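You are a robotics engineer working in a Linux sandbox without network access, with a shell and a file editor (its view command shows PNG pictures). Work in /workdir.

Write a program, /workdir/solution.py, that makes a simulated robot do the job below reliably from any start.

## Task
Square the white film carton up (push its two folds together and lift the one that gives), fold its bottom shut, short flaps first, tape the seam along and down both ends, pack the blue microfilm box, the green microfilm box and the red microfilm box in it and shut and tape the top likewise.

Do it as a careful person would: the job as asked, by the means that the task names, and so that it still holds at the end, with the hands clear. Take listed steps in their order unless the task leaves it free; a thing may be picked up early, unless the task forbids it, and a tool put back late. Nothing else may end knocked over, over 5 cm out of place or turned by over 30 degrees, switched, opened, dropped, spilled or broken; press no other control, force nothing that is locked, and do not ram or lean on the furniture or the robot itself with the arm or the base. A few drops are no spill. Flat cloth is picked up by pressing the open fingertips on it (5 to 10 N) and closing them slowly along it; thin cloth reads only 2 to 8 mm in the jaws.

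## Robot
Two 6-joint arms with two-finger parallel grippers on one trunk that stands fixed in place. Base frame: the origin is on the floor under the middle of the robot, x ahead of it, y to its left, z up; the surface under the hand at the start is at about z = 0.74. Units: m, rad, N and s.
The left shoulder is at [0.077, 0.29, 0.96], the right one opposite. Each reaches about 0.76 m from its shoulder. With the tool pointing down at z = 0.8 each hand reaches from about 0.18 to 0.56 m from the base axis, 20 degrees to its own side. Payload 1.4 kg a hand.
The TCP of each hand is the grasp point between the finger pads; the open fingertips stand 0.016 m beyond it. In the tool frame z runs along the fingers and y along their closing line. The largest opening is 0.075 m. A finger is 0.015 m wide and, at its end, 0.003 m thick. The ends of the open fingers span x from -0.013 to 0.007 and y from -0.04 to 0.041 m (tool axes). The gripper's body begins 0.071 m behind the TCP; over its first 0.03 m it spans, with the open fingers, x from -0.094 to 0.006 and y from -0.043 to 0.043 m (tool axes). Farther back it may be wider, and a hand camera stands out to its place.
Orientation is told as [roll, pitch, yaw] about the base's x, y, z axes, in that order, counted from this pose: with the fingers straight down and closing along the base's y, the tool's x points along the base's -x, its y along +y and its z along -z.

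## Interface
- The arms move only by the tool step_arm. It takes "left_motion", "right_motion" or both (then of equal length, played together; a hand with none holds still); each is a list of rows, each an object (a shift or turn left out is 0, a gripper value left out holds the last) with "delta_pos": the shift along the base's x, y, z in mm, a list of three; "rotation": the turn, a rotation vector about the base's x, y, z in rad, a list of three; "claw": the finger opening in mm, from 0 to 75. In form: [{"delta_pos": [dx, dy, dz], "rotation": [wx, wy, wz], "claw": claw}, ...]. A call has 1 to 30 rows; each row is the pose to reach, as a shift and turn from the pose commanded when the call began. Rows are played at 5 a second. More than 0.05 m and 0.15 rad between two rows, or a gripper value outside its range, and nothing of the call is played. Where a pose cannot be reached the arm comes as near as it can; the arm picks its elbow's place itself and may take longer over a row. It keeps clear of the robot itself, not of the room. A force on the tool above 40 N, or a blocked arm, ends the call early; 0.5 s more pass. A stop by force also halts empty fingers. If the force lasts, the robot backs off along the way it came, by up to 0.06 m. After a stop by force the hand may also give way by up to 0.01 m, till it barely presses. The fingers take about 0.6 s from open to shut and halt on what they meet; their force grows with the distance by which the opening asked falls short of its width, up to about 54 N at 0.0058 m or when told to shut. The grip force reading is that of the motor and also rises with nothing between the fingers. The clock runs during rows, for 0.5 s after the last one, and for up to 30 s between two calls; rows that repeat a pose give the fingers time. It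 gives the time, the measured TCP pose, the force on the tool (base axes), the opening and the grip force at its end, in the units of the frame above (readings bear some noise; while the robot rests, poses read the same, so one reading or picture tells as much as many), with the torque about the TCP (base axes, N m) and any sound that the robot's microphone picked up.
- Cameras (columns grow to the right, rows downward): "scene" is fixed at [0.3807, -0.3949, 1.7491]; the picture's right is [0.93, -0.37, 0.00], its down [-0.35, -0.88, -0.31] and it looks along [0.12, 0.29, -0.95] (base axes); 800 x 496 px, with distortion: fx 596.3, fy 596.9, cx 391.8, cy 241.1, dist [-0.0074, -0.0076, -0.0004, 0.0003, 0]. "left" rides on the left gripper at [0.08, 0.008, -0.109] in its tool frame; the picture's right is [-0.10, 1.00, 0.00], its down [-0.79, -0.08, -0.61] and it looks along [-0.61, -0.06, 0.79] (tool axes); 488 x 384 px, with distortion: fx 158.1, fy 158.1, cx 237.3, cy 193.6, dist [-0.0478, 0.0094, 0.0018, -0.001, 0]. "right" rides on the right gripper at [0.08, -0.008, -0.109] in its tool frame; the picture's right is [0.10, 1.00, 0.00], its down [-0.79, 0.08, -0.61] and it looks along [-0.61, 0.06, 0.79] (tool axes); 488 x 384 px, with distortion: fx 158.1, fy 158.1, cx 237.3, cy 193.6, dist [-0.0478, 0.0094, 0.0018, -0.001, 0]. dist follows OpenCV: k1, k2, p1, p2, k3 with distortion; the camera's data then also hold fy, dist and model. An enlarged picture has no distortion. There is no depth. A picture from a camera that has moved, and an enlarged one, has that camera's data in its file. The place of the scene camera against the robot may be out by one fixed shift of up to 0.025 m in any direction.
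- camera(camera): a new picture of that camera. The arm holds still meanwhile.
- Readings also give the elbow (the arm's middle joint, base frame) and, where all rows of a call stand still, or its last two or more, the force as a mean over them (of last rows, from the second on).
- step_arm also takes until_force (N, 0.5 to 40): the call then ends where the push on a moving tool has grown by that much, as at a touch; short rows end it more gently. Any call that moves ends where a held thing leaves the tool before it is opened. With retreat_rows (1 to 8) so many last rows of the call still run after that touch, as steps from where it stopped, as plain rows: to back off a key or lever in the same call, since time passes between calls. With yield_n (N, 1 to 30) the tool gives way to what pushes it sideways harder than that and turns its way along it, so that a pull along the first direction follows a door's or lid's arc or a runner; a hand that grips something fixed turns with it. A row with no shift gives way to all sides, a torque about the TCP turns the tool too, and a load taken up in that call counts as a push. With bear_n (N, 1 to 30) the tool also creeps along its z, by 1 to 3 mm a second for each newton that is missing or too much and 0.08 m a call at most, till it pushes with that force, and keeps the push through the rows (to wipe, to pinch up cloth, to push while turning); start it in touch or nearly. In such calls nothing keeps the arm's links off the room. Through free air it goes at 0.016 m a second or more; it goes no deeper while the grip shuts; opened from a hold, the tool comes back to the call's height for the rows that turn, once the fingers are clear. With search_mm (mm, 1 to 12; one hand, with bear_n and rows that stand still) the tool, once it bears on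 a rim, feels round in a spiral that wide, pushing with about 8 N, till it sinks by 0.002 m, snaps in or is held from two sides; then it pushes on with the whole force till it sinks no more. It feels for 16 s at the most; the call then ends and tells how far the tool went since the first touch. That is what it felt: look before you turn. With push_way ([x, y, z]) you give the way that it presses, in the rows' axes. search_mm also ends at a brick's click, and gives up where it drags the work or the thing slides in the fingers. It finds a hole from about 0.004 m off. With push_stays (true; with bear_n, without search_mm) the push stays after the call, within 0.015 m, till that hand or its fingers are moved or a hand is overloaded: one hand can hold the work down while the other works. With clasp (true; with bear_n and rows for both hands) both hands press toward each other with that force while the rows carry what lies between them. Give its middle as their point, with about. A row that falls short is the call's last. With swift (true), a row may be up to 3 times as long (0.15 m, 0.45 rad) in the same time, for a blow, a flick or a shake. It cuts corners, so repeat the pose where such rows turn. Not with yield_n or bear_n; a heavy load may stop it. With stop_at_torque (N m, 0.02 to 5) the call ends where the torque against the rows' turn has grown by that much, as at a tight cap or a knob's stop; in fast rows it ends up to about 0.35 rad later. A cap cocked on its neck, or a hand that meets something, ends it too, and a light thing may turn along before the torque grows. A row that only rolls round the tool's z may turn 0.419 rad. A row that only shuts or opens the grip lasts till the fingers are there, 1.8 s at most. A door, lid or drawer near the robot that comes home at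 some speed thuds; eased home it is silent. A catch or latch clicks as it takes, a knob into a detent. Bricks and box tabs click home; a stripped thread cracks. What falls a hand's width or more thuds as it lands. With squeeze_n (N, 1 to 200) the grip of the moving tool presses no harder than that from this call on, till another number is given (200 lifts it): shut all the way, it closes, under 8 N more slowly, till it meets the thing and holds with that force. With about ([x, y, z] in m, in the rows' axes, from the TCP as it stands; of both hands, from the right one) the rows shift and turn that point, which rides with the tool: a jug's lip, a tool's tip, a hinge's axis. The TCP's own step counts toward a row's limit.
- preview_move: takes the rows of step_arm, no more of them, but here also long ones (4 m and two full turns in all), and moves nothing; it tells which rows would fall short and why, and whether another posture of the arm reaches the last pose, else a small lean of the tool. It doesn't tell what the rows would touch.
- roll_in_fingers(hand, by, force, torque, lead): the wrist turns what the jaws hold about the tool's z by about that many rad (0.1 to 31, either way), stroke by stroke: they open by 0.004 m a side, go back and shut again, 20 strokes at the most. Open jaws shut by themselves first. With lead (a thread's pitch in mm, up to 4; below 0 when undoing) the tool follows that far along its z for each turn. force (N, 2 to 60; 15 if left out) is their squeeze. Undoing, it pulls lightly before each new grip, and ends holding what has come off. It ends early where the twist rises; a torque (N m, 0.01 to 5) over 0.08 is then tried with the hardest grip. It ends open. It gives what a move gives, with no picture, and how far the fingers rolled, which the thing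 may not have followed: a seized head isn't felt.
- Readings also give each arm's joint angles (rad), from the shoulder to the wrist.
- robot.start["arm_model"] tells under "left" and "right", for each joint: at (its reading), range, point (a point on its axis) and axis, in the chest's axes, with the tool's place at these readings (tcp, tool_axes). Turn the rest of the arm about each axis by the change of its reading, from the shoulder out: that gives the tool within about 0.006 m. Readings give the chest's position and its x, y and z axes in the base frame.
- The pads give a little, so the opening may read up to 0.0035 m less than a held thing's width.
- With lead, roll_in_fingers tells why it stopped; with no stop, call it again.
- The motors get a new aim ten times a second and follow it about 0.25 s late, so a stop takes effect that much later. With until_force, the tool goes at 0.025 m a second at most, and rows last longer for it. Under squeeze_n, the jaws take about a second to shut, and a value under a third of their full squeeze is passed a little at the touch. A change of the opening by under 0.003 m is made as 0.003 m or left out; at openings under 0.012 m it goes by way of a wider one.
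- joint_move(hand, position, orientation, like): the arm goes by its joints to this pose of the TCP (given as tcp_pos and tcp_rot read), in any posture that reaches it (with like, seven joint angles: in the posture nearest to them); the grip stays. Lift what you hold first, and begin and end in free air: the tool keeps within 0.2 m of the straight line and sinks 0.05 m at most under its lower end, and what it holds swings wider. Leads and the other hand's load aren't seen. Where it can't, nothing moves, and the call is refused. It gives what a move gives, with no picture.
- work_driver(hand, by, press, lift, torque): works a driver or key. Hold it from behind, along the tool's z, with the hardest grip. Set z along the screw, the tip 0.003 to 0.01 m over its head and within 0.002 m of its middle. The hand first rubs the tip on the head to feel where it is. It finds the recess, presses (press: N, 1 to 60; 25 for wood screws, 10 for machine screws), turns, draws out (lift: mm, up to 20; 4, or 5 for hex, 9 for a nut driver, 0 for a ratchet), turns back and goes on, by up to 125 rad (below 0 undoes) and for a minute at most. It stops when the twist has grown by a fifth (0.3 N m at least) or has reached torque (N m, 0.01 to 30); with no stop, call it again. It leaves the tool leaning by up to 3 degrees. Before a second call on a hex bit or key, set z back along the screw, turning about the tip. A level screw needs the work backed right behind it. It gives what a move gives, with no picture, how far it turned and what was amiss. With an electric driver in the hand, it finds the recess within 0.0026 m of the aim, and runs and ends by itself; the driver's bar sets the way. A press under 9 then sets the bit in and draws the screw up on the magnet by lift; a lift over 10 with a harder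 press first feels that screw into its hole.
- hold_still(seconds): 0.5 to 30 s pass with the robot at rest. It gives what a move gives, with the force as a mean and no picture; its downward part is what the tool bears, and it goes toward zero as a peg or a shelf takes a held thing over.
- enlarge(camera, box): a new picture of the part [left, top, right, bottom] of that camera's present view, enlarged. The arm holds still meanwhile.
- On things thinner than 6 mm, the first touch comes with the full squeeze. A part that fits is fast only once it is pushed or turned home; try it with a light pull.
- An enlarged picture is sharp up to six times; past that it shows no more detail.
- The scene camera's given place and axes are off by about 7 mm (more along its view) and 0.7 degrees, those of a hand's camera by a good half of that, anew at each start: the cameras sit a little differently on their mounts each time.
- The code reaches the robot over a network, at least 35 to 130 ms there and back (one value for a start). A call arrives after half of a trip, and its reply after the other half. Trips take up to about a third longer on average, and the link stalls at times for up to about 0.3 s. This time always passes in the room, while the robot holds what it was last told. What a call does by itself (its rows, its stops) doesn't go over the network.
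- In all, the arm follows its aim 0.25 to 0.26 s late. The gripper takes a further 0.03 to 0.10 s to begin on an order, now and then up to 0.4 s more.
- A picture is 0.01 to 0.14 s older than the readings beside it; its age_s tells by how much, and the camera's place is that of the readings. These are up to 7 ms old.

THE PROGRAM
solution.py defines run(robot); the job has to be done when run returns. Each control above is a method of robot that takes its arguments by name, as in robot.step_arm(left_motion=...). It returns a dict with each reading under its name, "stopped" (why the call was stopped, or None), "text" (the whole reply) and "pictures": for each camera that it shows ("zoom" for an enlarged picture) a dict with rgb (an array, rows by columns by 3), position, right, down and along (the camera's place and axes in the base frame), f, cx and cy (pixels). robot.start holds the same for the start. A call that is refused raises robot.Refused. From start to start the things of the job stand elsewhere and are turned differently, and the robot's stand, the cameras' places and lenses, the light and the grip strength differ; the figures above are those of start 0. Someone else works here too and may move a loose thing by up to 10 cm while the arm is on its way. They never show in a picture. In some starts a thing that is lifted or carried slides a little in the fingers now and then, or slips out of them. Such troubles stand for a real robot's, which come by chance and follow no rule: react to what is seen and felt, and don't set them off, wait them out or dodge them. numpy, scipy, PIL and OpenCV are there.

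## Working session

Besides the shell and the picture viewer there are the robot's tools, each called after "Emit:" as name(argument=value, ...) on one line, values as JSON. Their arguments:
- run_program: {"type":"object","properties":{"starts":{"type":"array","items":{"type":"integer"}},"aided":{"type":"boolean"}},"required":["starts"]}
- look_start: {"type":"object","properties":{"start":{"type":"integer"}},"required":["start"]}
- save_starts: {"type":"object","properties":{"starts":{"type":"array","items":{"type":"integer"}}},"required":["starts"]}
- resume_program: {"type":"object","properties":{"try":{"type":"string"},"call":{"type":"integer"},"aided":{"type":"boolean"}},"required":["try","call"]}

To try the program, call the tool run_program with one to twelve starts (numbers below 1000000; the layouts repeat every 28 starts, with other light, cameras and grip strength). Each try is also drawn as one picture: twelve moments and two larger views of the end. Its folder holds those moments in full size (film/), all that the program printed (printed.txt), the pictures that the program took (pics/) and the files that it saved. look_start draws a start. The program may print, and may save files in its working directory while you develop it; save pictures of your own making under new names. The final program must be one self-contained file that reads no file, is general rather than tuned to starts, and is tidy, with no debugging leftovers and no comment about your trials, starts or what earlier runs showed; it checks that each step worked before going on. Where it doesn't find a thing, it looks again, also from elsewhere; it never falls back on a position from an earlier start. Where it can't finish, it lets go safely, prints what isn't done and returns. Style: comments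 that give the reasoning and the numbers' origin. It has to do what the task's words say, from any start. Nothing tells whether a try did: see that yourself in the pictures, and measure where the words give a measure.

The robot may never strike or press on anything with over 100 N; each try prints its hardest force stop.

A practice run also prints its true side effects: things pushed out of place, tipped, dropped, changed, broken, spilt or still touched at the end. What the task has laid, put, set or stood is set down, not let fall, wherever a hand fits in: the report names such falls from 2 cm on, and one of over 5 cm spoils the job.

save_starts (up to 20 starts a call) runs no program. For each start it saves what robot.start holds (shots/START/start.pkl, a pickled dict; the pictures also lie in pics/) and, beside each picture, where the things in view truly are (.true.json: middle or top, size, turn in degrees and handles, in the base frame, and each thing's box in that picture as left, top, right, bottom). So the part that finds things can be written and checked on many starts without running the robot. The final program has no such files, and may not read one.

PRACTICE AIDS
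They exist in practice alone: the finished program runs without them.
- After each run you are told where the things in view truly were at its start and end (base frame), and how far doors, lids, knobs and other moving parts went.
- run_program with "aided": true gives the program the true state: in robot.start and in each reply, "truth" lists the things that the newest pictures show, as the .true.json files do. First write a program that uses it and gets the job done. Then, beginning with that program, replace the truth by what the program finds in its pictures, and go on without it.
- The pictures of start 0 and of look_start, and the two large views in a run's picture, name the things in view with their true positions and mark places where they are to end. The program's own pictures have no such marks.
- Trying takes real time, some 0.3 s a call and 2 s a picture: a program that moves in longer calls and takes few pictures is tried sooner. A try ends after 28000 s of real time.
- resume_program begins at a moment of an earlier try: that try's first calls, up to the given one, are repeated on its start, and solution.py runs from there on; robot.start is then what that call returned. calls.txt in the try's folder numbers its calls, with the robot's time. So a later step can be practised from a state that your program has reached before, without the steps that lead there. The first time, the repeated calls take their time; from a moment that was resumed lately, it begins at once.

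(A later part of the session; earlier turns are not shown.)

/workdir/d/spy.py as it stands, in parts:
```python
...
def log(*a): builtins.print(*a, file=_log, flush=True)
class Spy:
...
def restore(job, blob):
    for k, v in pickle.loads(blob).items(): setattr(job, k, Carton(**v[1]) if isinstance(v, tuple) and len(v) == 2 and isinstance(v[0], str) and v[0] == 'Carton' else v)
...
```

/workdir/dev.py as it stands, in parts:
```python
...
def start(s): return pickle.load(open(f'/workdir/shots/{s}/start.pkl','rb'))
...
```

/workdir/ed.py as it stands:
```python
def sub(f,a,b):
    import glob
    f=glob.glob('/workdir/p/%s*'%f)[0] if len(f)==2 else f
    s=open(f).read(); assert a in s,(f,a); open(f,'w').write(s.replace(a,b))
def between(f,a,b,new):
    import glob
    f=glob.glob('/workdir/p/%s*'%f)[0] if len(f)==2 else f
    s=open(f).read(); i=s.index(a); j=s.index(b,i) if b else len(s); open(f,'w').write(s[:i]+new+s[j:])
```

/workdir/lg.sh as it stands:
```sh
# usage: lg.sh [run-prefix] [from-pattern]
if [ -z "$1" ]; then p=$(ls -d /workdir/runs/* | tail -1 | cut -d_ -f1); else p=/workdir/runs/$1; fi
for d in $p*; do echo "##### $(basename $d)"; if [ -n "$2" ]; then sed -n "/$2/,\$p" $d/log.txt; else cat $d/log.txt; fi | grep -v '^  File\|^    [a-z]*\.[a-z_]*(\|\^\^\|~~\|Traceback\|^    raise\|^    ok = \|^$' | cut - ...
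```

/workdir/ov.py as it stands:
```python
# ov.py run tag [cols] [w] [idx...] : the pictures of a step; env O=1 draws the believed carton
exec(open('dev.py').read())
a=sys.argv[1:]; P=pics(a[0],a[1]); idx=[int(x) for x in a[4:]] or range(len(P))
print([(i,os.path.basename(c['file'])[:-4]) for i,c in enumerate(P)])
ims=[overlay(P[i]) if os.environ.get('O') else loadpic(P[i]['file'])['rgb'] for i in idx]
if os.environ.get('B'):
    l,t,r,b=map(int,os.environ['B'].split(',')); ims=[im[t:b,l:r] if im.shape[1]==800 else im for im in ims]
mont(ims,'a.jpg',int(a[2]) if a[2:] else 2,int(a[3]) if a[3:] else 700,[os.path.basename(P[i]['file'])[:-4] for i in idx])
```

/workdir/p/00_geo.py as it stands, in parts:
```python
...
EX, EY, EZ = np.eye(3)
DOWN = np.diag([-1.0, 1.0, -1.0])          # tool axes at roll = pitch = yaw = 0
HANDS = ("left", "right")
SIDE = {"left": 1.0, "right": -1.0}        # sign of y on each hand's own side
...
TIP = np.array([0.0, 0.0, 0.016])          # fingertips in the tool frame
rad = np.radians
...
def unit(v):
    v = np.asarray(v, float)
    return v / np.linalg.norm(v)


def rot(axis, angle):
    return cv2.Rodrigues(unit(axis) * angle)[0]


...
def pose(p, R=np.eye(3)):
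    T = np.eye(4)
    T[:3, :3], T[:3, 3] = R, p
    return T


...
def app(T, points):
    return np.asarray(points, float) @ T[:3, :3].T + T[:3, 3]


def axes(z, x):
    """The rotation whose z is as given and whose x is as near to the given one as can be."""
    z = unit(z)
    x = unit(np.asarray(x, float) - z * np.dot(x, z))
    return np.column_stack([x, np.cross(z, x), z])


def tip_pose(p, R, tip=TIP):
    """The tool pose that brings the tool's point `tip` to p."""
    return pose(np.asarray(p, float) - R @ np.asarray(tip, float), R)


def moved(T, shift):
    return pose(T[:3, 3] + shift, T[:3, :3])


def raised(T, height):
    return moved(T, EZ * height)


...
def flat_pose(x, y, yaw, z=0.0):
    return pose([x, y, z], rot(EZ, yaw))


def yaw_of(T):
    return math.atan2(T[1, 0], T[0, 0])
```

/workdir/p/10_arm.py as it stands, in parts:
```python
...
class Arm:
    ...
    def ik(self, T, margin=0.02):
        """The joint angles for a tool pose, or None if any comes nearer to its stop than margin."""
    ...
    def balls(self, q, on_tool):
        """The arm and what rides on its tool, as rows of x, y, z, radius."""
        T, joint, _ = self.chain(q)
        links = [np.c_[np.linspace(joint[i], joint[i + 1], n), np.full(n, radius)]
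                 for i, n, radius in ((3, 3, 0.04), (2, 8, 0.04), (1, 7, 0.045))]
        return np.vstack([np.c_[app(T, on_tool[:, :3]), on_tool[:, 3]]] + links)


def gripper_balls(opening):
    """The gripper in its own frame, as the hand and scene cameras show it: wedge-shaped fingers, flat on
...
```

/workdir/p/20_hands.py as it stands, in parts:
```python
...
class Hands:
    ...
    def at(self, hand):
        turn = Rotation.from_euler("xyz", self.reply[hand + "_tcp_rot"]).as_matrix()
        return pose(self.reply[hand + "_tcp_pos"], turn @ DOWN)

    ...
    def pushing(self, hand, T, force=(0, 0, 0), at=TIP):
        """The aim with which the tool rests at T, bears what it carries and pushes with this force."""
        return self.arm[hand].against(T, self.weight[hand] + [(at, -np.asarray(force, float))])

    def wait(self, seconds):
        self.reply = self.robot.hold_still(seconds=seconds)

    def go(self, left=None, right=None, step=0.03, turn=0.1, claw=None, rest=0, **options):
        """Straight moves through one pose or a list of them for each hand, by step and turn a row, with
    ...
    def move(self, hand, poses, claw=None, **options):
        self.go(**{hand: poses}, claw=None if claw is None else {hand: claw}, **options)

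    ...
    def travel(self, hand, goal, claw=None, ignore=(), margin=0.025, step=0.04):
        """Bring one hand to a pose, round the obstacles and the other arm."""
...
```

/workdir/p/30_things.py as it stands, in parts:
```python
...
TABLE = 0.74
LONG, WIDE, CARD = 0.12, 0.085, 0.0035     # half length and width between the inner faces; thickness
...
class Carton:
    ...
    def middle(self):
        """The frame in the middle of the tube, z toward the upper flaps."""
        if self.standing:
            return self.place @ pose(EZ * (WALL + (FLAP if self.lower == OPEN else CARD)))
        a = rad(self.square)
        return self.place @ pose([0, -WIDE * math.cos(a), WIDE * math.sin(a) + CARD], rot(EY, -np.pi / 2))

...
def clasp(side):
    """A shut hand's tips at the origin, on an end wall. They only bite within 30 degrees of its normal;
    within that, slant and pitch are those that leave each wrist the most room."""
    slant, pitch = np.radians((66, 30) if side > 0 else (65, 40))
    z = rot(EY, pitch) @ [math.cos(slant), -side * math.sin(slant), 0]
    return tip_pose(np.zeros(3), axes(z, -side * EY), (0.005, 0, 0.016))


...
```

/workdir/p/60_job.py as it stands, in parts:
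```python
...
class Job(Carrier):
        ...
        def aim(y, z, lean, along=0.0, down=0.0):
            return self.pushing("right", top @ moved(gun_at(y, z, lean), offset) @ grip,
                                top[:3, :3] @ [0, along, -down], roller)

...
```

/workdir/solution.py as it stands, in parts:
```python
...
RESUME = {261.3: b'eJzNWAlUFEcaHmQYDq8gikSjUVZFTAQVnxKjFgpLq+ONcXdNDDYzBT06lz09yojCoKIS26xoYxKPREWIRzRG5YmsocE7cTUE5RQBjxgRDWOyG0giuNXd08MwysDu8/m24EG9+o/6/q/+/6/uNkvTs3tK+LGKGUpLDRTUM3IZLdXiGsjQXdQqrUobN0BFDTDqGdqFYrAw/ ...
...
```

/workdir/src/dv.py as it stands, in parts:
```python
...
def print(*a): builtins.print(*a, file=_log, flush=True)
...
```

Emit:
resume_program(try="054_start3", call=96, aided=true)

```text
start 3: the program ran to its end; ended at 264 s after 13 calls; force stops 0; side effects: film carton right is still touched; film carton left is still touched; film carton left bottom is still touched; picture: runs/055_start3/film.png
truly, at the start (base frame, m): white film carton middle [0.366, -0.088, 0.742], turned -58.0 degrees; blue microfilm box middle [0.314, 0.274, 0.789], turned -16.0 degrees; white film carton inside top [0.322, -0.115, 0.828], turned -58.0 degrees; green microfilm box middle [0.409, 0.144, 0.789], turned -93.0 degrees; red microfilm box middle [0.557, 0.227, 0.789], turned 4.0 degrees; white film carton left bottom flap middle [0.265, -0.11, 0.749], turned to 0.0 degrees (shut 90.0, open 0.0); white film carton left wall middle [0.347, -0.058, 0.749], turned to 2.0 degrees (shut 90.0, open 0.0); white film carton front bottom flap middle [0.281, -0.142, 0.742], turned to 0.0 degrees (shut 90.0, open 0.0); white film carton left top flap middle [0.429, -0.006, 0.749], turned to 0.0 degrees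 (shut 90.0, open 0.0); white film carton front top flap middle [0.452, -0.033, 0.742], turned to 0.0 degrees (shut 90.0, open 0.0); white film carton back bottom flap middle [0.372, -0.285, 0.752], turned to 0.0 degrees (shut 90.0, open 0.0); white film carton back wall middle [0.457, -0.231, 0.752], turned to 178.0 degrees (shut 90.0, open 0.0); white film carton right bottom flap middle [0.394, -0.313, 0.745], turned to -0.0 degrees (shut 90.0, open 0.0); white film carton back top flap middle [0.543, -0.177, 0.752], turned to 0.0 degrees (shut 90.0, open 0.0)
truly, at the end (base frame, m): blue microfilm box middle [0.301, 0.35, 0.789], turned -90.0 degrees; green microfilm box middle [0.48, 0.351, 0.789], turned -90.0 degrees; red microfilm box middle [0.401, 0.347, 0.789], turned 90.0 degrees; white film carton left bottom flap middle [0.367, -0.053, 0.827], turned to 0.3 degrees (shut 90.0, open 0.0); white film carton left wall middle [0.464, -0.057, 0.824], turned to 50.8 degrees (shut 90.0, open 0.0); white film carton right wall middle [0.456, -0.295, 0.872], turned to 50.8 degrees (shut 90.0, open 0.0); white film carton right bottom flap middle [0.359, -0.291, 0.875], turned to -0.0 degrees (shut 90.0, open 0.0); white film carton front bottom flap middle [0.358, -0.134, 0.774], turned to 0.0 degrees (shut 90.0, open 0.0); white film carton back wall middle [0.461, -0.214, 0.926], turned to 129.2 degrees (shut 90.0, open 0.0); white film carton back bottom flap middle [0.36, -0.21, 0.929], turned to 0.0 degrees (shut 90.0, open 0.0); white film carton left top flap middle [0.562, -0.061, 0.821], turned to 0.0 degrees (shut 90.0, open 0.0); white film carton right top flap middle [0.554, -0.299, 0.869], turned to -0.0 degrees (shut 90.0, open 0.0); white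 film carton back top flap middle [0.562, -0.218, 0.922], turned to 0.0 degrees (shut 90.0, open 0.0); leaflet middle [0.762, 0.055, 0.873], turned -89.0 degrees
truly, parts that move: white film carton left bottom flap turns from 90 (shut) to 0 (open) degrees: 0 at the start, 0 to 0.4 on the way, 0.3 at the end; white film carton left wall turns from 90 (shut) to 0 (open) degrees: 2 at the start, 2 to 131.5 on the way, 50.8 at the end; white film carton front bottom flap turns from 90 (shut) to 0 (open) degrees: 0 at the start, 0 to 0.2 on the way, 0 at the end; white film carton left top flap turns from 90 (shut) to 0 (open) degrees: 0 at the start, 0 to 0 on the way, 0 at the end; white film carton front top flap turns from 90 (shut) to 0 (open) degrees: 0 at the start, 0 to 0 on the way, 0 at the end; white film carton back bottom flap turns from 90 (shut) to 0 (open) degrees: 0 at the start, 0 to 0 on the way, 0 at the end; white film carton back wall turns from 90 (shut) to 0 (open) degrees: 178 at the start, 48.5 to 178 on the way, 129.2 at the end; white film carton right bottom flap turns from 90 (shut) to 0 (open) degrees: -0 at the start, -0 to -0 on the way, -0 at the end
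FAIL 5 standing it bottom up <run_path>.Failed: the fingertips have not met the carton's end walls
```

```bash
cd /workdir; sh lg.sh
```

```text
##### 055_start3
== 5 standing it bottom up t=242 cpu=0
    check 0.007 0.05 313
    span 0.24223943896748865 [-0.003  0.121  0.   ] [-0.001 -0.122 -0.002] [-0.8, 1.8, 1.7] [-1.8, 1.8, 2.1]
    span 0.23767123687469321 [-0.004  0.119  0.001] [-0.001 -0.119 -0.003] [0.0, 2.5, -1.0] [1.1, -3.7, -2.8]
    span 0.23148034231087633 [-0.005  0.116  0.001] [-0.002 -0.116 -0.003] [0.6, 2.4, 1.6] [1.5, -3.9, -2.7]
    span 0.22532620513799373 [-0.004  0.113  0.002] [-0.002 -0.113 -0.002] [-1.1, 2.8, 2.8] [0.6, -4.6, -2.4]
    span 0.21890091970826536 [-0.004  0.109  0.002] [-0.002 -0.11  -0.003] [-0.4, 1.9, 1.6] [1.2, -3.7, -3.7]
    ("standing it bottom up", lambda: self.roll(self.standing_place(ROLL_YAW))),
<run_path>.Failed: the fingertips have not met the carton's end walls
    C [0.459, -0.138, 0.771] yaw -92.0 tilt 12 lew=51 | b [0.301, 0.35, 0.789] -90 | g [0.48, 0.351, 0.789] -90 | r [0.401, 0.347, 0.789] 90 | G [0.36, -0.652, 0.769] 37
```

```bash
cd /workdir && cat > t1.py <<'E'
exec(open('dev.py').read())
def cl(side,slant,pitch):
    s,p=np.radians((slant,pitch)); z=rot(EY,p)@[math.cos(s),-side*math.sin(s),0]
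    return tip_pose(np.zeros(3),axes(z,-side*EY),(0.005,0,0.016))
G=gripper_balls(0)
def ways(x0,y,yaw,e):
    lx=max(0.44,e+0.16); sx=max(0.43,e+0.1)
    L=flat_pose(lx+x0,y,rad(yaw),TABLE); S=flat_pose(sx,y,rad(yaw),TABLE)
    return [L@pose([-0.042,0,0.082]),L@pose([0,0,0.22]),S@pose([-0.07,0,0.22]),S@pose([-0.006,0,0.185]),S@pose([-0.055,0,0.125]),L@pose([-0.07,0,0.206]),L@pose([-0.018,0,0.1435]),S@pose([-0.006,0,0.1035])]
for y,yaw in [(-.16,-4),(-.16,-12),(-.16,-20),(-.13,-12),(-.13,-18),(-.1,-8),(-.1,-14)]:
  o='y %.2f yaw %d'%(y,yaw)
  for h in HANDS:
    s=SIDE[h]; best=None
    for slant in range(88,60,-2):
        for pitch in (0,15,30,45,60,75,90):
            m=9; ext=0; low=9
            for e in (0.2,0.375):
              for K in ways(0.01,y,yaw,e):
                for back in (-0.005,0.03):
                    q=A[h].ik(K@pose(s*(0.1235+back)*EY)@cl(s,slant,pitch),-0.3)
                    if q is None: m=-9; break
                    m=min(m,np.minimum(q-A[h].lo,A[h].hi-q).min())
                    B=A[h].balls(q,G); low=min(low,(B[:,2]-B[:,3]).min()); k=B[:,2]-B[:,3]<(0.85 if s>0 else 0.81)
                    if k.any(): ext=max(ext,(s*B[k,1]+B[k,3]).max())
            if m>rad(6) and low>0.755 and (best is None or best[0]==slant and m>best[2]): best=(slant,pitch,m,ext,low)
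        if best: break
    o+=' | %s %s'%(h,best and 'slant %d pitch %d m %.0f ext %.3f low %.3f'%(best[0],best[1],np.degrees(best[2]),best[3],best[4]))
  print(o)
E
python3 t1.py; python3 - <<'E'
import json,glob
for n in range(28):
    t=json.load(open(glob.glob('/workdir/shots/%d/pics/*scene.true.json'%n)[0]))
    t=t if isinstance(t,list) else t.get('things',t)
    print(n,[(x['name'][:7],x['centre'][:2],x['yaw']) for x in t if 'leaf' in x['name']],end='; ')
E
```

```text
y -0.16 yaw -4 | left slant 70 pitch 30 m 11 ext 0.249 low 0.756 | right slant 64 pitch 45 m 9 ext 0.533 low 0.760
y -0.16 yaw -12 | left slant 82 pitch 0 m 7 ext 0.246 low 0.777 | right slant 70 pitch 30 m 8 ext 0.522 low 0.756
y -0.16 yaw -20 | left slant 72 pitch 0 m 8 ext 0.254 low 0.777 | right slant 70 pitch 30 m 8 ext 0.502 low 0.756
y -0.13 yaw -12 | left slant 78 pitch 15 m 8 ext 0.269 low 0.761 | right slant 70 pitch 30 m 8 ext 0.492 low 0.756
y -0.13 yaw -18 | left slant 72 pitch 15 m 7 ext 0.268 low 0.764 | right slant 70 pitch 30 m 8 ext 0.477 low 0.756
y -0.10 yaw -8 | left slant 80 pitch 15 m 7 ext 0.294 low 0.760 | right slant 70 pitch 30 m 8 ext 0.470 low 0.756
y -0.10 yaw -14 | left slant 74 pitch 15 m 6 ext 0.294 low 0.763 | right slant 70 pitch 30 m 8 ext 0.458 low 0.756
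0 []; 1 []; 2 []; 3 []; 4 []; 5 []; 6 []; 7 []; 8 []; 9 []; 10 []; 11 []; 12 []; 13 []; 14 []; 15 []; 16 []; 17 []; 18 []; 19 []; 20 []; 21 []; 22 []; 23 []; 24 []; 25 []; 26 []; 27 []; 
```

```bash
cd /workdir && python3 - <<'E'
from ed import *
sub('t1.py','def cl(side,slant,pitch):','def cl(side,slant,pitch,r):')
sub('t1.py','axes(z,-side*EY),(0.005','axes(z,rot(EY,rad(r))@-EX),(0.005')
sub('t1.py','for pitch in (0,15,30,45,60,75,90):','for pitch,r in itertools.product((0,20,40,60,75,90),(0,15,-15)):')
sub('t1.py','cl(s,slant,pitch),','cl(s,slant,pitch,r),')
sub('t1.py','best=(slant,pitch,m,ext,low)','best=(slant,pitch,m,ext,low,r)')
sub('t1.py',"low %.3f'%(best[0],best[1],np.degrees(best[2]),best[3],best[4])","low %.3f r %d'%(best[0],best[1],np.degrees(best[2]),best[3],best[4],best[5])")
sub('t1.py','low>0.755','low>0.76')
E
time python3 t1.py
```

```text
y -0.16 yaw -4 | left slant 88 pitch 40 m 9 ext 0.241 low 0.783 r -15 | right slant 64 pitch 40 m 8 ext 0.454 low 0.792 r 15
y -0.16 yaw -12 | left slant 82 pitch 20 m 7 ext 0.238 low 0.786 r -15 | right slant 70 pitch 40 m 10 ext 0.467 low 0.782 r 15
y -0.16 yaw -20 | left slant 72 pitch 0 m 8 ext 0.248 low 0.780 r -15 | right slant 76 pitch 60 m 10 ext 0.512 low 0.779 r 15
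y -0.13 yaw -12 | left slant 78 pitch 20 m 8 ext 0.264 low 0.788 r -15 | right slant 76 pitch 40 m 7 ext 0.497 low 0.773 r 15
y -0.13 yaw -18 | left slant 72 pitch 20 m 8 ext 0.263 low 0.767 r 15 | right slant 80 pitch 60 m 7 ext 0.429 low 0.792 r 0
y -0.10 yaw -8 | left slant 80 pitch 40 m 7 ext 0.282 low 0.792 r -15 | right slant 76 pitch 60 m 9 ext 0.473 low 0.779 r 15
y -0.10 yaw -14 | left slant 74 pitch 20 m 7 ext 0.285 low 0.791 r -15 | right slant 80 pitch 75 m 8 ext 0.373 low 0.794 r 0
real	0m16.469s
user	0m16.605s
sys	0m0.020s
```

```bash
cd /workdir && cat > d/fr.py <<'E'
def run(robot):
    rec = pickle.loads(zlib.decompress(base64.b64decode(RESUME[min(RESUME, key=lambda t: abs(t - robot.start['time_s']))])))
    robot.start = {**rec['start'], **robot.start, 'pictures': rec['start']['pictures']}
    robot = Spy(robot); b = Job(robot); robot.job = b; restore(b, rec['snapshot'])
    P = np.array([0.40, 0.14, TABLE])
    for ax, degs in (('y', (0, 15, 22, 28, 34, 40, 48, -10, -20, -28, -36)), ('x', (10, 16, 22, 28, 36, -10, -16, -22, -28, -36))):
        for d in degs:
            # y: + means flat side (+x) lower; wrist toward the robot in both cases
            if ax == 'y': R = rot(EY, -rad(abs(d))) @ (DOWN if d >= 0 else DOWN @ rot(EZ, np.pi)) ; 
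            else: R = rot(EY, -rad(abs(d))) @ DOWN @ rot(EZ, np.sign(d) * np.pi / 2)
            if ax == 'y' and d < 0: R = rot(EZ, rad(80)) @ rot(EY, rad(abs(d))) @ DOWN
            T = tip_pose(P, R); way = unit(np.cross(EZ, R[:, 2])) if d else EY
            try:
                b.travel('left', raised(T, 0.03), 0.0, margin=0.012)
                b.move('left', T, step=0.01)
                b.move('left', b.pushing('left', raised(T, -0.002), -10 * EZ), step=0.005, rest=2)
                p0 = app(b.at('left'), TIP); f0 = b.reply['left_ft_force']
                b.move('left', moved(b.aim['left'], way * 0.03), step=0.005, rest=3)
                p1 = app(b.at('left'), TIP); f1 = b.reply['left_ft_force']
                log(ax, d, 'z %.4f' % (p0[2] - TABLE), 'moved %.4f' % np.dot(p1 - p0, way), 'dz %.4f' % (p1 - p0)[2], f0, f1, 'Ft %.1f' % np.dot(f1, way))
                b.move('left', raised(b.at('left'), 0.03), step=0.01)
            except Failed as e: log(ax, d, e)
E
RES="054_start3 5" python3 mk.py d/fr.py
```

```text
resume 054_start3 call 96 standing it bottom up 241.5 241.5
```

Emit:
resume_program(try="054_start3", call=96)

```text
start 3: the program ran to its end; ended at 437 s after 106 calls; force stops 0; side effects: none; picture: runs/056_start3/film.png
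truly, at the start (base frame, m): white film carton middle [0.366, -0.088, 0.742], turned -58.0 degrees; blue microfilm box middle [0.314, 0.274, 0.789], turned -16.0 degrees; white film carton inside top [0.322, -0.115, 0.828], turned -58.0 degrees; green microfilm box middle [0.409, 0.144, 0.789], turned -93.0 degrees; red microfilm box middle [0.557, 0.227, 0.789], turned 4.0 degrees; white film carton left bottom flap middle [0.265, -0.11, 0.749], turned to 0.0 degrees (shut 90.0, open 0.0); white film carton left wall middle [0.347, -0.058, 0.749], turned to 2.0 degrees (shut 90.0, open 0.0); white film carton front bottom flap middle [0.281, -0.142, 0.742], turned to 0.0 degrees (shut 90.0, open 0.0); white film carton left top flap middle [0.429, -0.006, 0.749], turned to 0.0 degrees (shut 90.0, open 0.0); white film carton front top flap middle [0.452, -0.033, 0.742], turned to 0.0 degrees (shut 90.0, open 0.0); white film carton back bottom flap middle [0.372, -0.285, 0.752], turned to 0.0 degrees (shut 90.0, open 0.0); white film carton back wall middle [0.457, -0.231, 0.752], turned to 178.0 degrees (shut 90.0, open 0.0); white film carton right bottom flap middle [0.394, -0.313, 0.745], turned to -0.0 degrees (shut 90.0, open 0.0); white film carton back top flap middle [0.543, -0.177, 0.752], turned to 0.0 degrees (shut 90.0, open 0.0)
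truly, at the end (base frame, m): white film carton middle [0.464, -0.158, 0.742], turned -91.0 degrees; blue microfilm box middle [0.301, 0.35, 0.789], turned -90.0 degrees; white film carton inside top [0.412, -0.156, 0.829], turned -91.0 degrees; green microfilm box middle [0.48, 0.351, 0.789], turned -90.0 degrees; red microfilm box middle [0.401, 0.347, 0.789], turned 90.0 degrees; white film carton left bottom flap middle [0.369, -0.039, 0.829], turned to 0.3 degrees (shut 90.0, open 0.0); white film carton left wall middle [0.466, -0.041, 0.829], turned to 86.4 degrees (shut 90.0, open 0.0); white film carton left top flap middle [0.564, -0.043, 0.829], turned to 0.0 degrees (shut 90.0, open 0.0); white film carton front bottom flap middle [0.362, -0.155, 0.742], turned to -0.0 degrees (shut 90.0, open 0.0); white film carton back bottom flap middle [0.362, -0.166, 0.915], turned to 0.0 degrees (shut 90.0, open 0.0); white film carton back wall middle [0.463, -0.168, 0.915], turned to 93.6 degrees (shut 90.0, open 0.0); white film carton front top flap middle [0.565, -0.16, 0.742], turned to 0.0 degrees (shut 90.0, open 0.0); leaflet middle [0.762, 0.055, 0.873], turned -89.0 degrees; white film carton back top flap middle [0.565, -0.17, 0.915], turned to 0.0 degrees (shut 90.0, open 0.0); white film carton right bottom flap middle [0.363, -0.282, 0.828], turned to -0.0 degrees (shut 90.0, open 0.0); red tape gun middle [0.36, -0.652, 0.769], turned 37.0 degrees
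truly, parts that move: white film carton left bottom flap turns from 90 (shut) to 0 (open) degrees: 0 at the start, 0 to 0.3 on the way, 0.3 at the end; white film carton left wall turns from 90 (shut) to 0 (open) degrees: 2 at the start, 2 to 86.4 on the way, 86.4 at the end; white film carton front bottom flap turns from 90 (shut) to 0 (open) degrees: 0 at the start, 0 to 0 on the way, -0 at the end; white film carton left top flap turns from 90 (shut) to 0 (open) degrees: 0 at the start, 0 to 0 on the way, 0 at the end; white film carton front top flap turns from 90 (shut) to 0 (open) degrees: 0 at the start, 0 to 0 on the way, 0 at the end; white film carton back bottom flap turns from 90 (shut) to 0 (open) degrees: 0 at the start, 0 to 0 on the way, 0 at the end; white film carton back wall turns from 90 (shut) to 0 (open) degrees: 178 at the start, 93.6 to 178 on the way, 93.6 at the end; white film carton right bottom flap turns from 90 (shut) to 0 (open) degrees: -0 at the start, -0 to -0 on the way, -0 at the end
```

```bash
cd /workdir; sh lg.sh
```

```text
##### 056_start3
y 0 z -0.0014 moved 0.0057 dz 0.0004 [3.7, -1.6, 13.6] [-1.6, -7.5, 8.3] Ft -7.5
y 15 z -0.0007 moved 0.0051 dz 0.0004 [-0.1, 0.1, 13.1] [1.8, -7.7, 7.8] Ft -7.7
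y 22 z -0.0007 moved 0.0060 dz 0.0004 [0.9, 0.3, 15.7] [1.0, -7.1, 7.5] Ft -7.1
y 28 z -0.0006 moved 0.0060 dz 0.0006 [-3.0, 0.8, 18.6] [-0.3, -7.6, 6.2] Ft -7.6
y 34 z -0.0011 moved 0.0039 dz 0.0005 [-7.2, 2.7, 24.8] [-2.5, -8.4, 9.5] Ft -8.4
y 40 z -0.0006 moved 0.0041 dz 0.0001 [-7.8, 2.7, 21.3] [-1.4, -7.3, 8.5] Ft -7.3
y 48 z -0.0013 moved 0.0059 dz 0.0009 [-14.2, 2.6, 28.7] [-2.3, -6.3, 8.8] Ft -6.3
y -10 z -0.0019 moved 0.0021 dz 0.0010 [-0.9, 3.1, 16.8] [-7.4, 2.8, 13.6] Ft -7.8
y -20 z -0.0004 moved 0.0020 dz 0.0007 [-2.7, 1.0, 12.1] [-7.4, 2.1, 15.4] Ft -7.7
y -28 z 0.0005 moved 0.0023 dz 0.0007 [-1.1, 3.0, 14.5] [-8.0, 5.2, 15.2] Ft -8.8
y -36 z 0.0008 moved 0.0028 dz 0.0009 [1.0, 4.3, 15.6] [-8.4, 6.8, 16.9] Ft -9.5
x 10 z -0.0023 moved 0.0045 dz -0.0004 [-1.7, -0.7, 14.6] [-4.3, -9.7, 21.4] Ft -9.7
x 16 z -0.0022 moved 0.0042 dz -0.0000 [-0.3, -0.5, 10.4] [-5.1, -9.6, 19.8] Ft -9.6
x 22 z -0.0027 moved 0.0050 dz 0.0001 [-2.2, 1.1, 13.5] [-10.2, -10.1, 25.2] Ft -10.1
x 28 z -0.0027 moved 0.0054 dz -0.0004 [-0.4, 0.8, 12.4] [-11.9, -8.8, 23.6] Ft -8.8
x 36 z -0.0029 moved 0.0058 dz -0.0005 [-2.2, 1.4, 10.3] [-16.6, -9.2, 25.5] Ft -9.2
x -10 z -0.0027 moved 0.0179 dz 0.0005 [-2.3, 1.6, 13.1] [0.0, -5.5, 4.5] Ft -5.5
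x -16 z -0.0027 moved 0.0164 dz 0.0003 [-3.9, 1.2, 14.1] [1.2, -5.7, 4.3] Ft -5.7
x -22 z -0.0032 moved 0.0139 dz 0.0007 [-3.7, 2.4, 18.0] [0.4, -6.2, 5.5] Ft -6.2
x -28 z -0.0036 moved 0.0153 dz 0.0006 [-8.7, 4.9, 20.6] [1.5, -4.8, 3.9] Ft -4.8
x -36 z -0.0038 moved 0.0168 dz 0.0006 [-6.0, 2.5, 17.6] [-0.3, -5.4, 5.8] Ft -5.4
```

```bash
cd /workdir && cat > d/base.py <<'E'
def resume(robot):
    rec = pickle.loads(zlib.decompress(base64.b64decode(RESUME[min(RESUME, key=lambda t: abs(t - robot.start['time_s']))])))
    robot.start = {**rec['start'], **robot.start, 'pictures': rec['start']['pictures']}
    robot = Spy(robot); b = Job(robot); robot.job = b; restore(b, rec['snapshot']); return b
def state(b, tag, cams=('scene',)):
    for c in cams: b.robot.camera(camera=c)
    T = b.robot.truth
    log(tag, 'L', app(b.at('left'), TIP), 'R', app(b.at('right'), TIP), b.reply['left_ft_force'], b.reply['right_ft_force'],
        *['%s%s' % (n.split()[1][0], T[n]['centre']) + ('=%.0f' % T[n]['now']) for n in ('carton left wall', 'carton right wall') if n in T], 'tilt', T['carton']['tilt'], T['carton']['yaw'])
E
cat > d/cl.py <<'E'
def run(robot):
    b = resume(robot); carton = b.carton
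    axle = flat_pose(*carton.middle()[:2, 3], yaw_of(carton.place), TABLE) @ pose([-0.042, 0, 0.082])
    def tips(back, press=0): return [b.pushing(h, axle @ pose(SIDE[h] * (LONG + CARD + back) * EY) @ clasp(SIDE[h]), -SIDE[h] * press * axle[:3, 1]) for h in HANDS]
    for hand, T in zip(HANDS, tips(0.028)): b.travel(hand, T, 0.0, margin=0.018)
    state(b, 'hover', ('scene', 'left', 'right'))
    for back in (0.008, 0.004, 0.0, -0.003, -0.006, -0.009, -0.012):
        b.go(*tips(back), step=0.005, rest=1); state(b, 'back %.3f' % back, ('scene', 'right'))
    b.wait(2); state(b, 'wait', ('scene', 'left', 'right'))
E
RES="054_start3 5" python3 mk.py d/base.py d/cl.py
```

```text
resume 054_start3 call 96 standing it bottom up 241.5 241.5
```

Emit:
resume_program(try="054_start3", call=96, aided=true)

```text
start 3: the program ran to its end; ended at 268 s after 31 calls; force stops 0; side effects: film carton right is still touched; film carton left is still touched; picture: runs/057_start3/film.png
truly, at the start (base frame, m): white film carton middle [0.366, -0.088, 0.742], turned -58.0 degrees; blue microfilm box middle [0.314, 0.274, 0.789], turned -16.0 degrees; white film carton inside top [0.322, -0.115, 0.828], turned -58.0 degrees; green microfilm box middle [0.409, 0.144, 0.789], turned -93.0 degrees; red microfilm box middle [0.557, 0.227, 0.789], turned 4.0 degrees; white film carton left bottom flap middle [0.265, -0.11, 0.749], turned to 0.0 degrees (shut 90.0, open 0.0); white film carton left wall middle [0.347, -0.058, 0.749], turned to 2.0 degrees (shut 90.0, open 0.0); white film carton front bottom flap middle [0.281, -0.142, 0.742], turned to 0.0 degrees (shut 90.0, open 0.0); white film carton left top flap middle [0.429, -0.006, 0.749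], turned to 0.0 degrees (shut 90.0, open 0.0); white film carton front top flap middle [0.452, -0.033, 0.742], turned to 0.0 degrees (shut 90.0, open 0.0); white film carton back bottom flap middle [0.372, -0.285, 0.752], turned to 0.0 degrees (shut 90.0, open 0.0); white film carton back wall middle [0.457, -0.231, 0.752], turned to 178.0 degrees (shut 90.0, open 0.0); white film carton right bottom flap middle [0.394, -0.313, 0.745], turned to -0.0 degrees (shut 90.0, open 0.0); white film carton back top flap middle [0.543, -0.177, 0.752], turned to 0.0 degrees (shut 90.0, open 0.0)
truly, at the end (base frame, m): blue microfilm box middle [0.301, 0.35, 0.789], turned -90.0 degrees; green microfilm box middle [0.48, 0.351, 0.789], turned -90.0 degrees; red microfilm box middle [0.401, 0.347, 0.789], turned 90.0 degrees; white film carton left bottom flap middle [0.371, -0.05, 0.824], turned to 0.3 degrees (shut 90.0, open 0.0); white film carton left wall middle [0.468, -0.055, 0.823], turned to 53.3 degrees (shut 90.0, open 0.0); white film carton right wall middle [0.456, -0.294, 0.865], turned to 53.3 degrees (shut 90.0, open 0.0); white film carton right bottom flap middle [0.359, -0.289, 0.867], turned to -0.0 degrees (shut 90.0, open 0.0); white film carton front bottom flap middle [0.362, -0.132, 0.767], turned to -0.0 degrees (shut 90.0, open 0.0); white film carton back wall middle [0.461, -0.211, 0.922], turned to 126.7 degrees (shut 90.0, open 0.0); white film carton back bottom flap middle [0.36, -0.206, 0.924], turned to 0.0 degrees (shut 90.0, open 0.0); white film carton left top flap middle [0.565, -0.06, 0.821], turned to 0.0 degrees (shut 90.0, open 0.0); white film carton right top flap middle [0.554, -0.299, 0.864], turned to -0.0 degrees (shut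 90.0, open 0.0); white film carton back top flap middle [0.563, -0.216, 0.92], turned to 0.0 degrees (shut 90.0, open 0.0); leaflet middle [0.762, 0.055, 0.873], turned -89.0 degrees
truly, parts that move: white film carton left bottom flap turns from 90 (shut) to 0 (open) degrees: 0 at the start, 0 to 0.3 on the way, 0.3 at the end; white film carton left wall turns from 90 (shut) to 0 (open) degrees: 2 at the start, 2 to 86.4 on the way, 53.3 at the end; white film carton front bottom flap turns from 90 (shut) to 0 (open) degrees: 0 at the start, 0 to 0 on the way, -0 at the end; white film carton left top flap turns from 90 (shut) to 0 (open) degrees: 0 at the start, 0 to 0 on the way, 0 at the end; white film carton front top flap turns from 90 (shut) to 0 (open) degrees: 0 at the start, 0 to 0 on the way, 0 at the end; white film carton back bottom flap turns from 90 (shut) to 0 (open) degrees: 0 at the start, 0 to 0 on the way, 0 at the end; white film carton back wall turns from 90 (shut) to 0 (open) degrees: 178 at the start, 93.6 to 178 on the way, 126.7 at the end; white film carton right bottom flap turns from 90 (shut) to 0 (open) degrees: -0 at the start, -0 to -0 on the way, -0 at the end
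```

```bash
cd /workdir; sh lg.sh; python3 ov.py 057 '' 3 488 1 2 8 14 18 19
```

```text
##### 057_start3
hover L [ 0.424 -0.011  0.82 ] R [ 0.413 -0.317  0.822] [-0.9, 0.4, 1.5] [-1.5, 1.3, 2.6] l[0.466, -0.041, 0.829]=86 r[0.461, -0.285, 0.828]=86 tilt 0 -91.0
back 0.008 L [ 0.422 -0.03   0.821] R [ 0.411 -0.298  0.818] [-0.8, 0.6, 2.0] [1.9, -3.2, -1.9] l[0.466, -0.041, 0.829]=86 r[0.461, -0.285, 0.828]=86 tilt 0 -91.0
back 0.004 L [ 0.421 -0.033  0.82 ] R [ 0.411 -0.294  0.817] [-2.2, 1.8, 2.9] [1.3, -4.0, -2.6] l[0.467, -0.039, 0.829]=86 r[0.46, -0.282, 0.828]=86 tilt 0 -92.0
back 0.000 L [ 0.423 -0.036  0.82 ] R [ 0.413 -0.292  0.816] [0.7, 3.8, 0.7] [0.9, -5.9, -1.9] l[0.469, -0.039, 0.828]=84 r[0.459, -0.283, 0.828]=84 tilt 0 -92.0
back -0.003 L [ 0.423 -0.039  0.819] R [ 0.413 -0.288  0.815] [0.6, 2.2, 1.3] [1.0, -5.1, -3.6] l[0.469, -0.045, 0.826]=67 r[0.457, -0.287, 0.845]=67 tilt 4 -93.0
back -0.006 L [ 0.423 -0.043  0.819] R [ 0.412 -0.285  0.816] [-0.5, 2.6, 0.7] [1.1, -5.1, -2.4] l[0.469, -0.049, 0.825]=62 r[0.456, -0.29, 0.854]=62 tilt 4 -93.0
back -0.009 L [ 0.422 -0.046  0.818] R [ 0.412 -0.281  0.815] [-0.4, 2.1, 2.6] [0.8, -4.4, -3.1] l[0.468, -0.052, 0.824]=57 r[0.456, -0.292, 0.861]=57 tilt 4 -93.0
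back -0.012 L [ 0.422 -0.05   0.819] R [ 0.411 -0.278  0.814] [-1.6, 2.7, 1.5] [0.7, -3.6, -2.8] l[0.468, -0.055, 0.823]=53 r[0.456, -0.294, 0.865]=53 tilt 4 -93.0
wait L [ 0.422 -0.049  0.819] R [ 0.411 -0.278  0.814] [-1.8, 1.6, 2.0] [0.9, -3.1, -3.5] l[0.468, -0.055, 0.823]=53 r[0.456, -0.294, 0.865]=53 tilt 4 -93.0
[(0, '131_scene'), (1, '132_left'), (2, '133_right'), (3, '135_scene'), (4, '136_right'), (5, '138_scene'), (6, '139_right'), (7, '141_scene'), (8, '142_right'), (9, '144_scene'), (10, '145_right'), (11, '147_scene'), (12, '148_right'), (13, '150_scene'), (14, '151_right'), (15, '153_scene'), (16, '154_right'), (17, '156_scene'), (18, '157_left'), (19, '158_right')]
```

View /workdir/v/a.jpg

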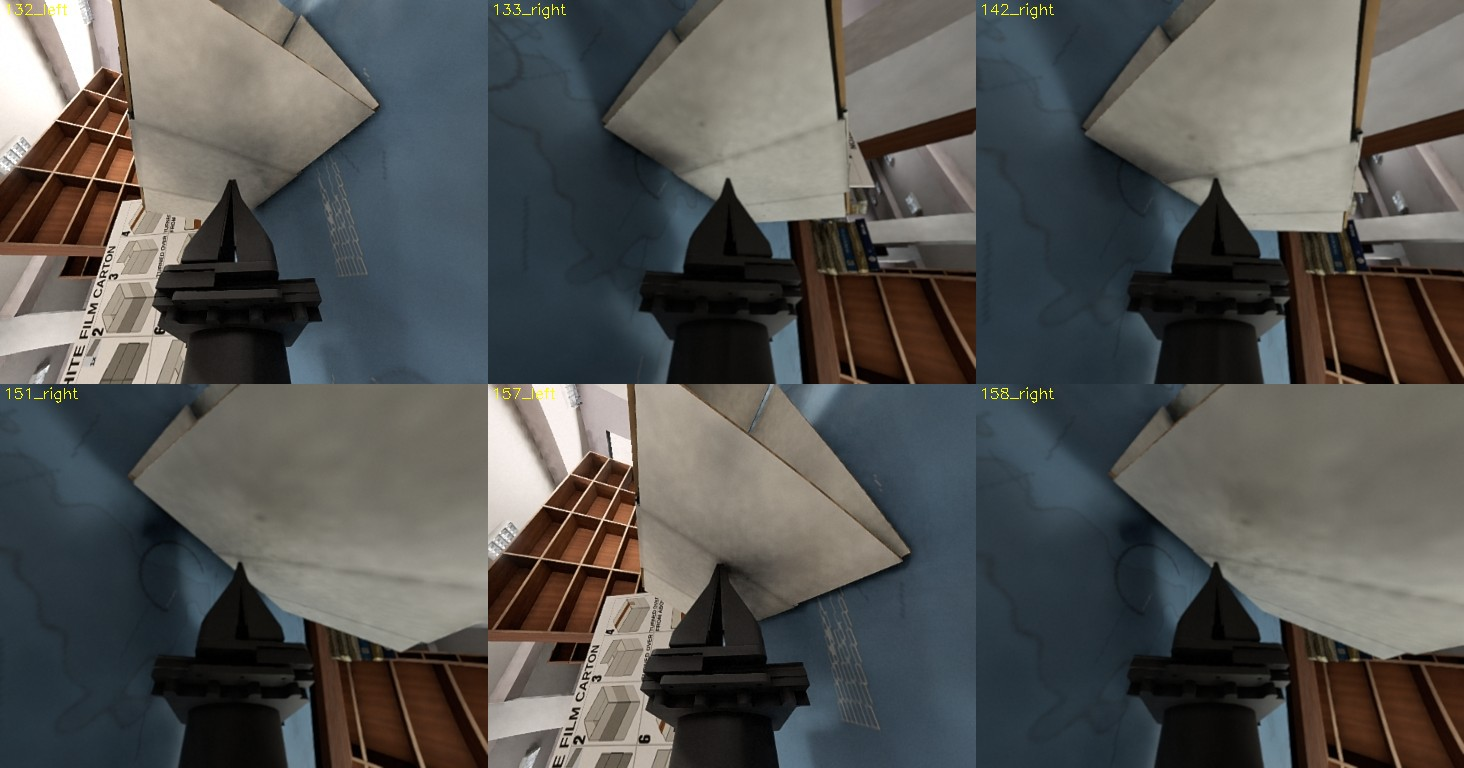

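```bash
cd /workdir && cat > d/fr.py <<'E'
def run(robot):
    b = resume(robot); robot = b.robot
    def where():
        robot.camera(camera='scene'); T = robot.truth
        return np.array(T['carton left bottom flap']['centre']) / 2 + np.array(T['carton back top flap']['centre']) / 2
    P = app(b.carton.place, [-0.01, -0.06, 0.011]); sg = 1; b.carton = replace(b.carton); p0 = where()
    for ax, degs in (('y', (0, 20, 26, 30, 34, 38, 44, -10, -20, -28, -36)), ('x', (10, 16, 22, 28, 36, -10, -16, -22, -28))):
        for d in degs:
            if ax == 'y': R = rot(EY, -rad(abs(d))) @ DOWN
            else: R = rot(EY, -rad(abs(d))) @ DOWN @ rot(EZ, np.sign(d) * np.pi / 2)
            if ax == 'y' and d < 0: R = rot(EZ, rad(60)) @ rot(EY, rad(abs(d))) @ DOWN
            T = tip_pose(P, R); way = sg * EY; sg = -sg
            try:
                b.travel('left', raised(T, 0.03), 0.0, margin=0.012)
                b.move('left', T, step=0.01)
                b.move('left', b.pushing('left', raised(T, -0.003), -5 * EZ), step=0.005, rest=2)
                t0 = app(b.at('left'), TIP)
                b.move('left', moved(b.aim['left'], way * 0.03), step=0.005, rest=3)
                t1 = app(b.at('left'), TIP); f1 = b.reply['left_ft_force']; Z = b.at('left')[:3, 2]
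                b.move('left', raised(b.at('left'), 0.03), step=0.01)
                p1 = where()
                log(ax, d, 'read tilt %.0f' % np.degrees(np.arccos(-Z[2])), 'z %.4f' % (t0[2] - TABLE), 'tip %.4f' % np.dot(t1 - t0, way), 'carton %.4f' % np.dot(p1 - p0, way), f1); p0 = p1
            except Failed as e: log(ax, d, e)
E
RES="054_start3 4" python3 mk.py d/base.py d/fr.py
```

```text
resume 054_start3 call 81 squaring the carton 174.6 174.6
```

Emit:
resume_program(try="054_start3", call=81, aided=true)

```text
start 3: the program crashed; ended at 175 s after 1 calls; force stops 0; side effects: none; picture: runs/058_start3/film.png
truly, at the start (base frame, m): white film carton middle [0.366, -0.088, 0.742], turned -58.0 degrees; blue microfilm box middle [0.314, 0.274, 0.789], turned -16.0 degrees; white film carton inside top [0.322, -0.115, 0.828], turned -58.0 degrees; green microfilm box middle [0.409, 0.144, 0.789], turned -93.0 degrees; red microfilm box middle [0.557, 0.227, 0.789], turned 4.0 degrees; white film carton left bottom flap middle [0.265, -0.11, 0.749], turned to 0.0 degrees (shut 90.0, open 0.0); white film carton left wall middle [0.347, -0.058, 0.749], turned to 2.0 degrees (shut 90.0, open 0.0); white film carton front bottom flap middle [0.281, -0.142, 0.742], turned to 0.0 degrees (shut 90.0, open 0.0); white film carton left top flap middle [0.429, -0.006, 0.749], turned to 0.0 degrees (shut 90.0, open 0.0); white film carton front top flap middle [0.452, -0.033, 0.742], turned to 0.0 degrees (shut 90.0, open 0.0); white film carton back bottom flap middle [0.372, -0.285, 0.752], turned to 0.0 degrees (shut 90.0, open 0.0); white film carton back wall middle [0.457, -0.231, 0.752], turned to 178.0 degrees (shut 90.0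, open 0.0); white film carton right bottom flap middle [0.394, -0.313, 0.745], turned to -0.0 degrees (shut 90.0, open 0.0); white film carton back top flap middle [0.543, -0.177, 0.752], turned to 0.0 degrees (shut 90.0, open 0.0)
truly, at the end (base frame, m): white film carton middle [0.455, -0.169, 0.742], turned -94.0 degrees; blue microfilm box middle [0.301, 0.35, 0.789], turned -90.0 degrees; white film carton inside top [0.403, -0.166, 0.828], turned -94.0 degrees; green microfilm box middle [0.48, 0.351, 0.789], turned -90.0 degrees; red microfilm box middle [0.401, 0.347, 0.789], turned 90.0 degrees; white film carton right bottom flap middle [0.343, -0.367, 0.745], turned to -0.0 degrees (shut 90.0, open 0.0); white film carton back bottom flap middle [0.342, -0.332, 0.752], turned to 0.0 degrees (shut 90.0, open 0.0); red tape gun middle [0.36, -0.652, 0.769], turned 37.0 degrees
truly, parts that move: white film carton left bottom flap turns from 90 (shut) to 0 (open) degrees: 0 at the start, 0 to 0 on the way, 0 at the end; white film carton left wall turns from 90 (shut) to 0 (open) degrees: 2 at the start, 2 to 2 on the way, 2 at the end; white film carton front bottom flap turns from 90 (shut) to 0 (open) degrees: 0 at the start, 0 to 0.1 on the way, 0.1 at the end; white film carton left top flap turns from 90 (shut) to 0 (open) degrees: 0 at the start, 0 to 0 on the way, 0 at the end; white film carton front top flap turns from 90 (shut) to 0 (open) degrees: 0 at the start, 0 to 0 on the way, 0 at the end; white film carton back bottom flap turns from 90 (shut) to 0 (open) degrees: 0 at the start, 0 to 0 on the way, 0 at the end; white film carton back wall turns from 90 (shut) to 0 (open) degrees: 178 at the start, 178 to 178 on the way, 178 at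 the end; white film carton right bottom flap turns from 90 (shut) to 0 (open) degrees: -0 at the start, -0 to -0 on the way, -0 at the end
Traceback (most recent call last):
  File "solution.py", line 1596, in run
    P = app(b.carton.place, [-0.01, -0.06, 0.011]); sg = 1; b.carton = replace(b.carton); p0 = where()
                                                                                               ~~~~~^^
  File "solution.py", line 1595, in where
    return np.array(T['carton left bottom flap']['centre']) / 2 + np.array(T['carton back top flap']['centre']) / 2
                    ~^^^^^^^^^^^^^^^^^^^^^^^^^^^
KeyError: 'carton left bottom flap'
```

```bash
cd /workdir; sh lg.sh
```

```text
##### 058_start3
```

```bash
cd /workdir && python3 - <<'E'
from ed import *
sub('d/fr.py',"robot.camera(camera='scene'); T = robot.truth","robot.camera(camera='scene'); robot.camera(camera='left'); T = robot.truth")
sub('d/fr.py',"np.array(T['carton left bottom flap']['centre']) / 2 + np.array(T['carton back top flap']['centre']) / 2","np.array(T['carton']['centre'] if 'carton' in T else [0, 0, 0])")
E
RES="054_start3 4" python3 mk.py d/base.py d/fr.py
```

```text
resume 054_start3 call 81 squaring the carton 174.6 174.6
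```

Emit:
resume_program(try="054_start3", call=81, aided=true)

```text
start 3: the program ran to its end; ended at 175 s after 2 calls; force stops 0; side effects: none; picture: runs/059_start3/film.png
truly, at the start (base frame, m): white film carton middle [0.366, -0.088, 0.742], turned -58.0 degrees; blue microfilm box middle [0.314, 0.274, 0.789], turned -16.0 degrees; white film carton inside top [0.322, -0.115, 0.828], turned -58.0 degrees; green microfilm box middle [0.409, 0.144, 0.789], turned -93.0 degrees; red microfilm box middle [0.557, 0.227, 0.789], turned 4.0 degrees; white film carton left bottom flap middle [0.265, -0.11, 0.749], turned to 0.0 degrees (shut 90.0, open 0.0); white film carton left wall middle [0.347, -0.058, 0.749], turned to 2.0 degrees (shut 90.0, open 0.0); white film carton front bottom flap middle [0.281, -0.142, 0.742], turned to 0.0 degrees (shut 90.0, open 0.0); white film carton left top flap middle [0.429, -0.006, 0.749], turned to 0.0 degrees (shut 90.0, open 0.0); white film carton front top flap middle [0.452, -0.033, 0.742], turned to 0.0 degrees (shut 90.0, open 0.0); white film carton back bottom flap middle [0.372, -0.285, 0.752], turned to 0.0 degrees (shut 90.0, open 0.0); white film carton back wall middle [0.457, -0.231, 0.752], turned to 178.0 degrees (shut 90.0, open 0.0); white film carton right bottom flap middle [0.394, -0.313, 0.745], turned to -0.0 degrees (shut 90.0, open 0.0); white film carton back top flap middle [0.543, -0.177, 0.752], turned to 0.0 degrees (shut 90.0, open 0.0)
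truly, at the end (base frame, m): blue microfilm box middle [0.301, 0.35, 0.789], turned -90.0 degrees; white film carton inside top [0.403, -0.166, 0.828], turned -94.0 degrees; green microfilm box middle [0.48, 0.351, 0.789], turned -90.0 degrees; red microfilm box middle [0.401, 0.347, 0.789], turned 90.0 degrees; white film carton right bottom flap middle [0.343, -0.367, 0.745], turned to -0.0 degrees (shut 90.0, open 0.0); white film carton back bottom flap middle [0.342, -0.332, 0.752], turned to 0.0 degrees (shut 90.0, open 0.0); red tape gun middle [0.36, -0.652, 0.769], turned 37.0 degrees
truly, parts that move: white film carton left bottom flap turns from 90 (shut) to 0 (open) degrees: 0 at the start, 0 to 0 on the way, 0 at the end; white film carton left wall turns from 90 (shut) to 0 (open) degrees: 2 at the start, 2 to 2 on the way, 2 at the end; white film carton front bottom flap turns from 90 (shut) to 0 (open) degrees: 0 at the start, 0 to 0 on the way, 0 at the end; white film carton left top flap turns from 90 (shut) to 0 (open) degrees: 0 at the start, 0 to 0 on the way, 0 at the end; white film carton front top flap turns from 90 (shut) to 0 (open) degrees: 0 at the start, 0 to 0 on the way, 0 at the end; white film carton back bottom flap turns from 90 (shut) to 0 (open) degrees: 0 at the start, 0 to 0 on the way, 0 at the end; white film carton back wall turns from 90 (shut) to 0 (open) degrees: 178 at the start, 178 to 178 on the way, 178 at the end; white film carton right bottom flap turns from 90 (shut) to 0 (open) degrees: -0 at the start, -0 to -0 on the way, -0 at the end
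```

```bash
cd /workdir; sh lg.sh
```

```text
##### 059_start3
y 0 a pose is out of reach
y 20 a pose is out of reach
y 26 a pose is out of reach
y 30 a pose is out of reach
y 34 a pose is out of reach
y 38 a pose is out of reach
y 44 a pose is out of reach
y -10 a pose is out of reach
y -20 a pose is out of reach
y -28 a pose is out of reach
y -36 a pose is out of reach
x 10 a pose is out of reach
x 16 a pose is out of reach
x 22 a pose is out of reach
x 28 a pose is out of reach
x 36 a pose is out of reach
x -10 a pose is out of reach
x -16 a pose is out of reach
x -22 a pose is out of reach
x -28 a pose is out of reach
```

```bash
cd /workdir && python3 - <<'E'
from ed import *
sub('d/fr.py',"robot.camera(camera='scene'); robot.camera(camera='left'); T = robot.truth","robot.camera(camera='scene'); T = robot.truth")
sub('d/fr.py',"np.array(T['carton']['centre'] if 'carton' in T else [0, 0, 0])","np.array(T['carton inside'].get('top', T['carton inside'].get('centre')))")
sub('d/fr.py',"[-0.01, -0.06, 0.011]); sg = 1","[-0.03, 0.07, 0.011]); sg = 1")
sub('d/fr.py',"rot(EZ, rad(60)) @ rot(EY, rad(abs(d))) @ DOWN","rot(EZ, rad(-40)) @ rot(EY, -rad(abs(d))) @ DOWN @ rot(EZ, np.pi)")
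sub('d/fr.py',"T = tip_pose(P, R); way","""if ax == 'y' and d < 0: R = rot(EZ, rad(50)) @ rot(EY, rad(abs(d))) @ DOWN
            else: R = rot(EZ, rad(-45)) @ R
            T = tip_pose(P, R); way""")
E
cat > t1.py <<'E'
exec(open('dev.py').read())
P=np.array([0.43,-0.095,0.751])
for ax, degs in (('y', (0, 20, 26, 30, 34, 38, 44, -10, -20, -28, -36)), ('x', (10, 16, 22, 28, 36, -10, -16, -22, -28))):
  for d in degs:
    if ax == 'y': R = rot(EY, -rad(abs(d))) @ DOWN
    else: R = rot(EY, -rad(abs(d))) @ DOWN @ rot(EZ, np.sign(d) * np.pi / 2)
    if ax == 'y' and d < 0: R = rot(EZ, rad(50)) @ rot(EY, rad(abs(d))) @ DOWN
    else: R = rot(EZ, rad(-45)) @ R
    print(ax,d,A['left'].ik(raised(tip_pose(P,R),0.03)) is not None,end='; ')
E
python3 t1.py; RES="054_start3 4" python3 mk.py d/base.py d/fr.py
```

```text
y 0 False; y 20 True; y 26 True; y 30 True; y 34 True; y 38 True; y 44 True; y -10 False; y -20 False; y -28 False; y -36 False; x 10 True; x 16 True; x 22 True; x 28 True; x 36 True; x -10 True; x -16 True; x -22 True; x -28 True; resume 054_start3 call 81 squaring the carton 174.6 174.6
```

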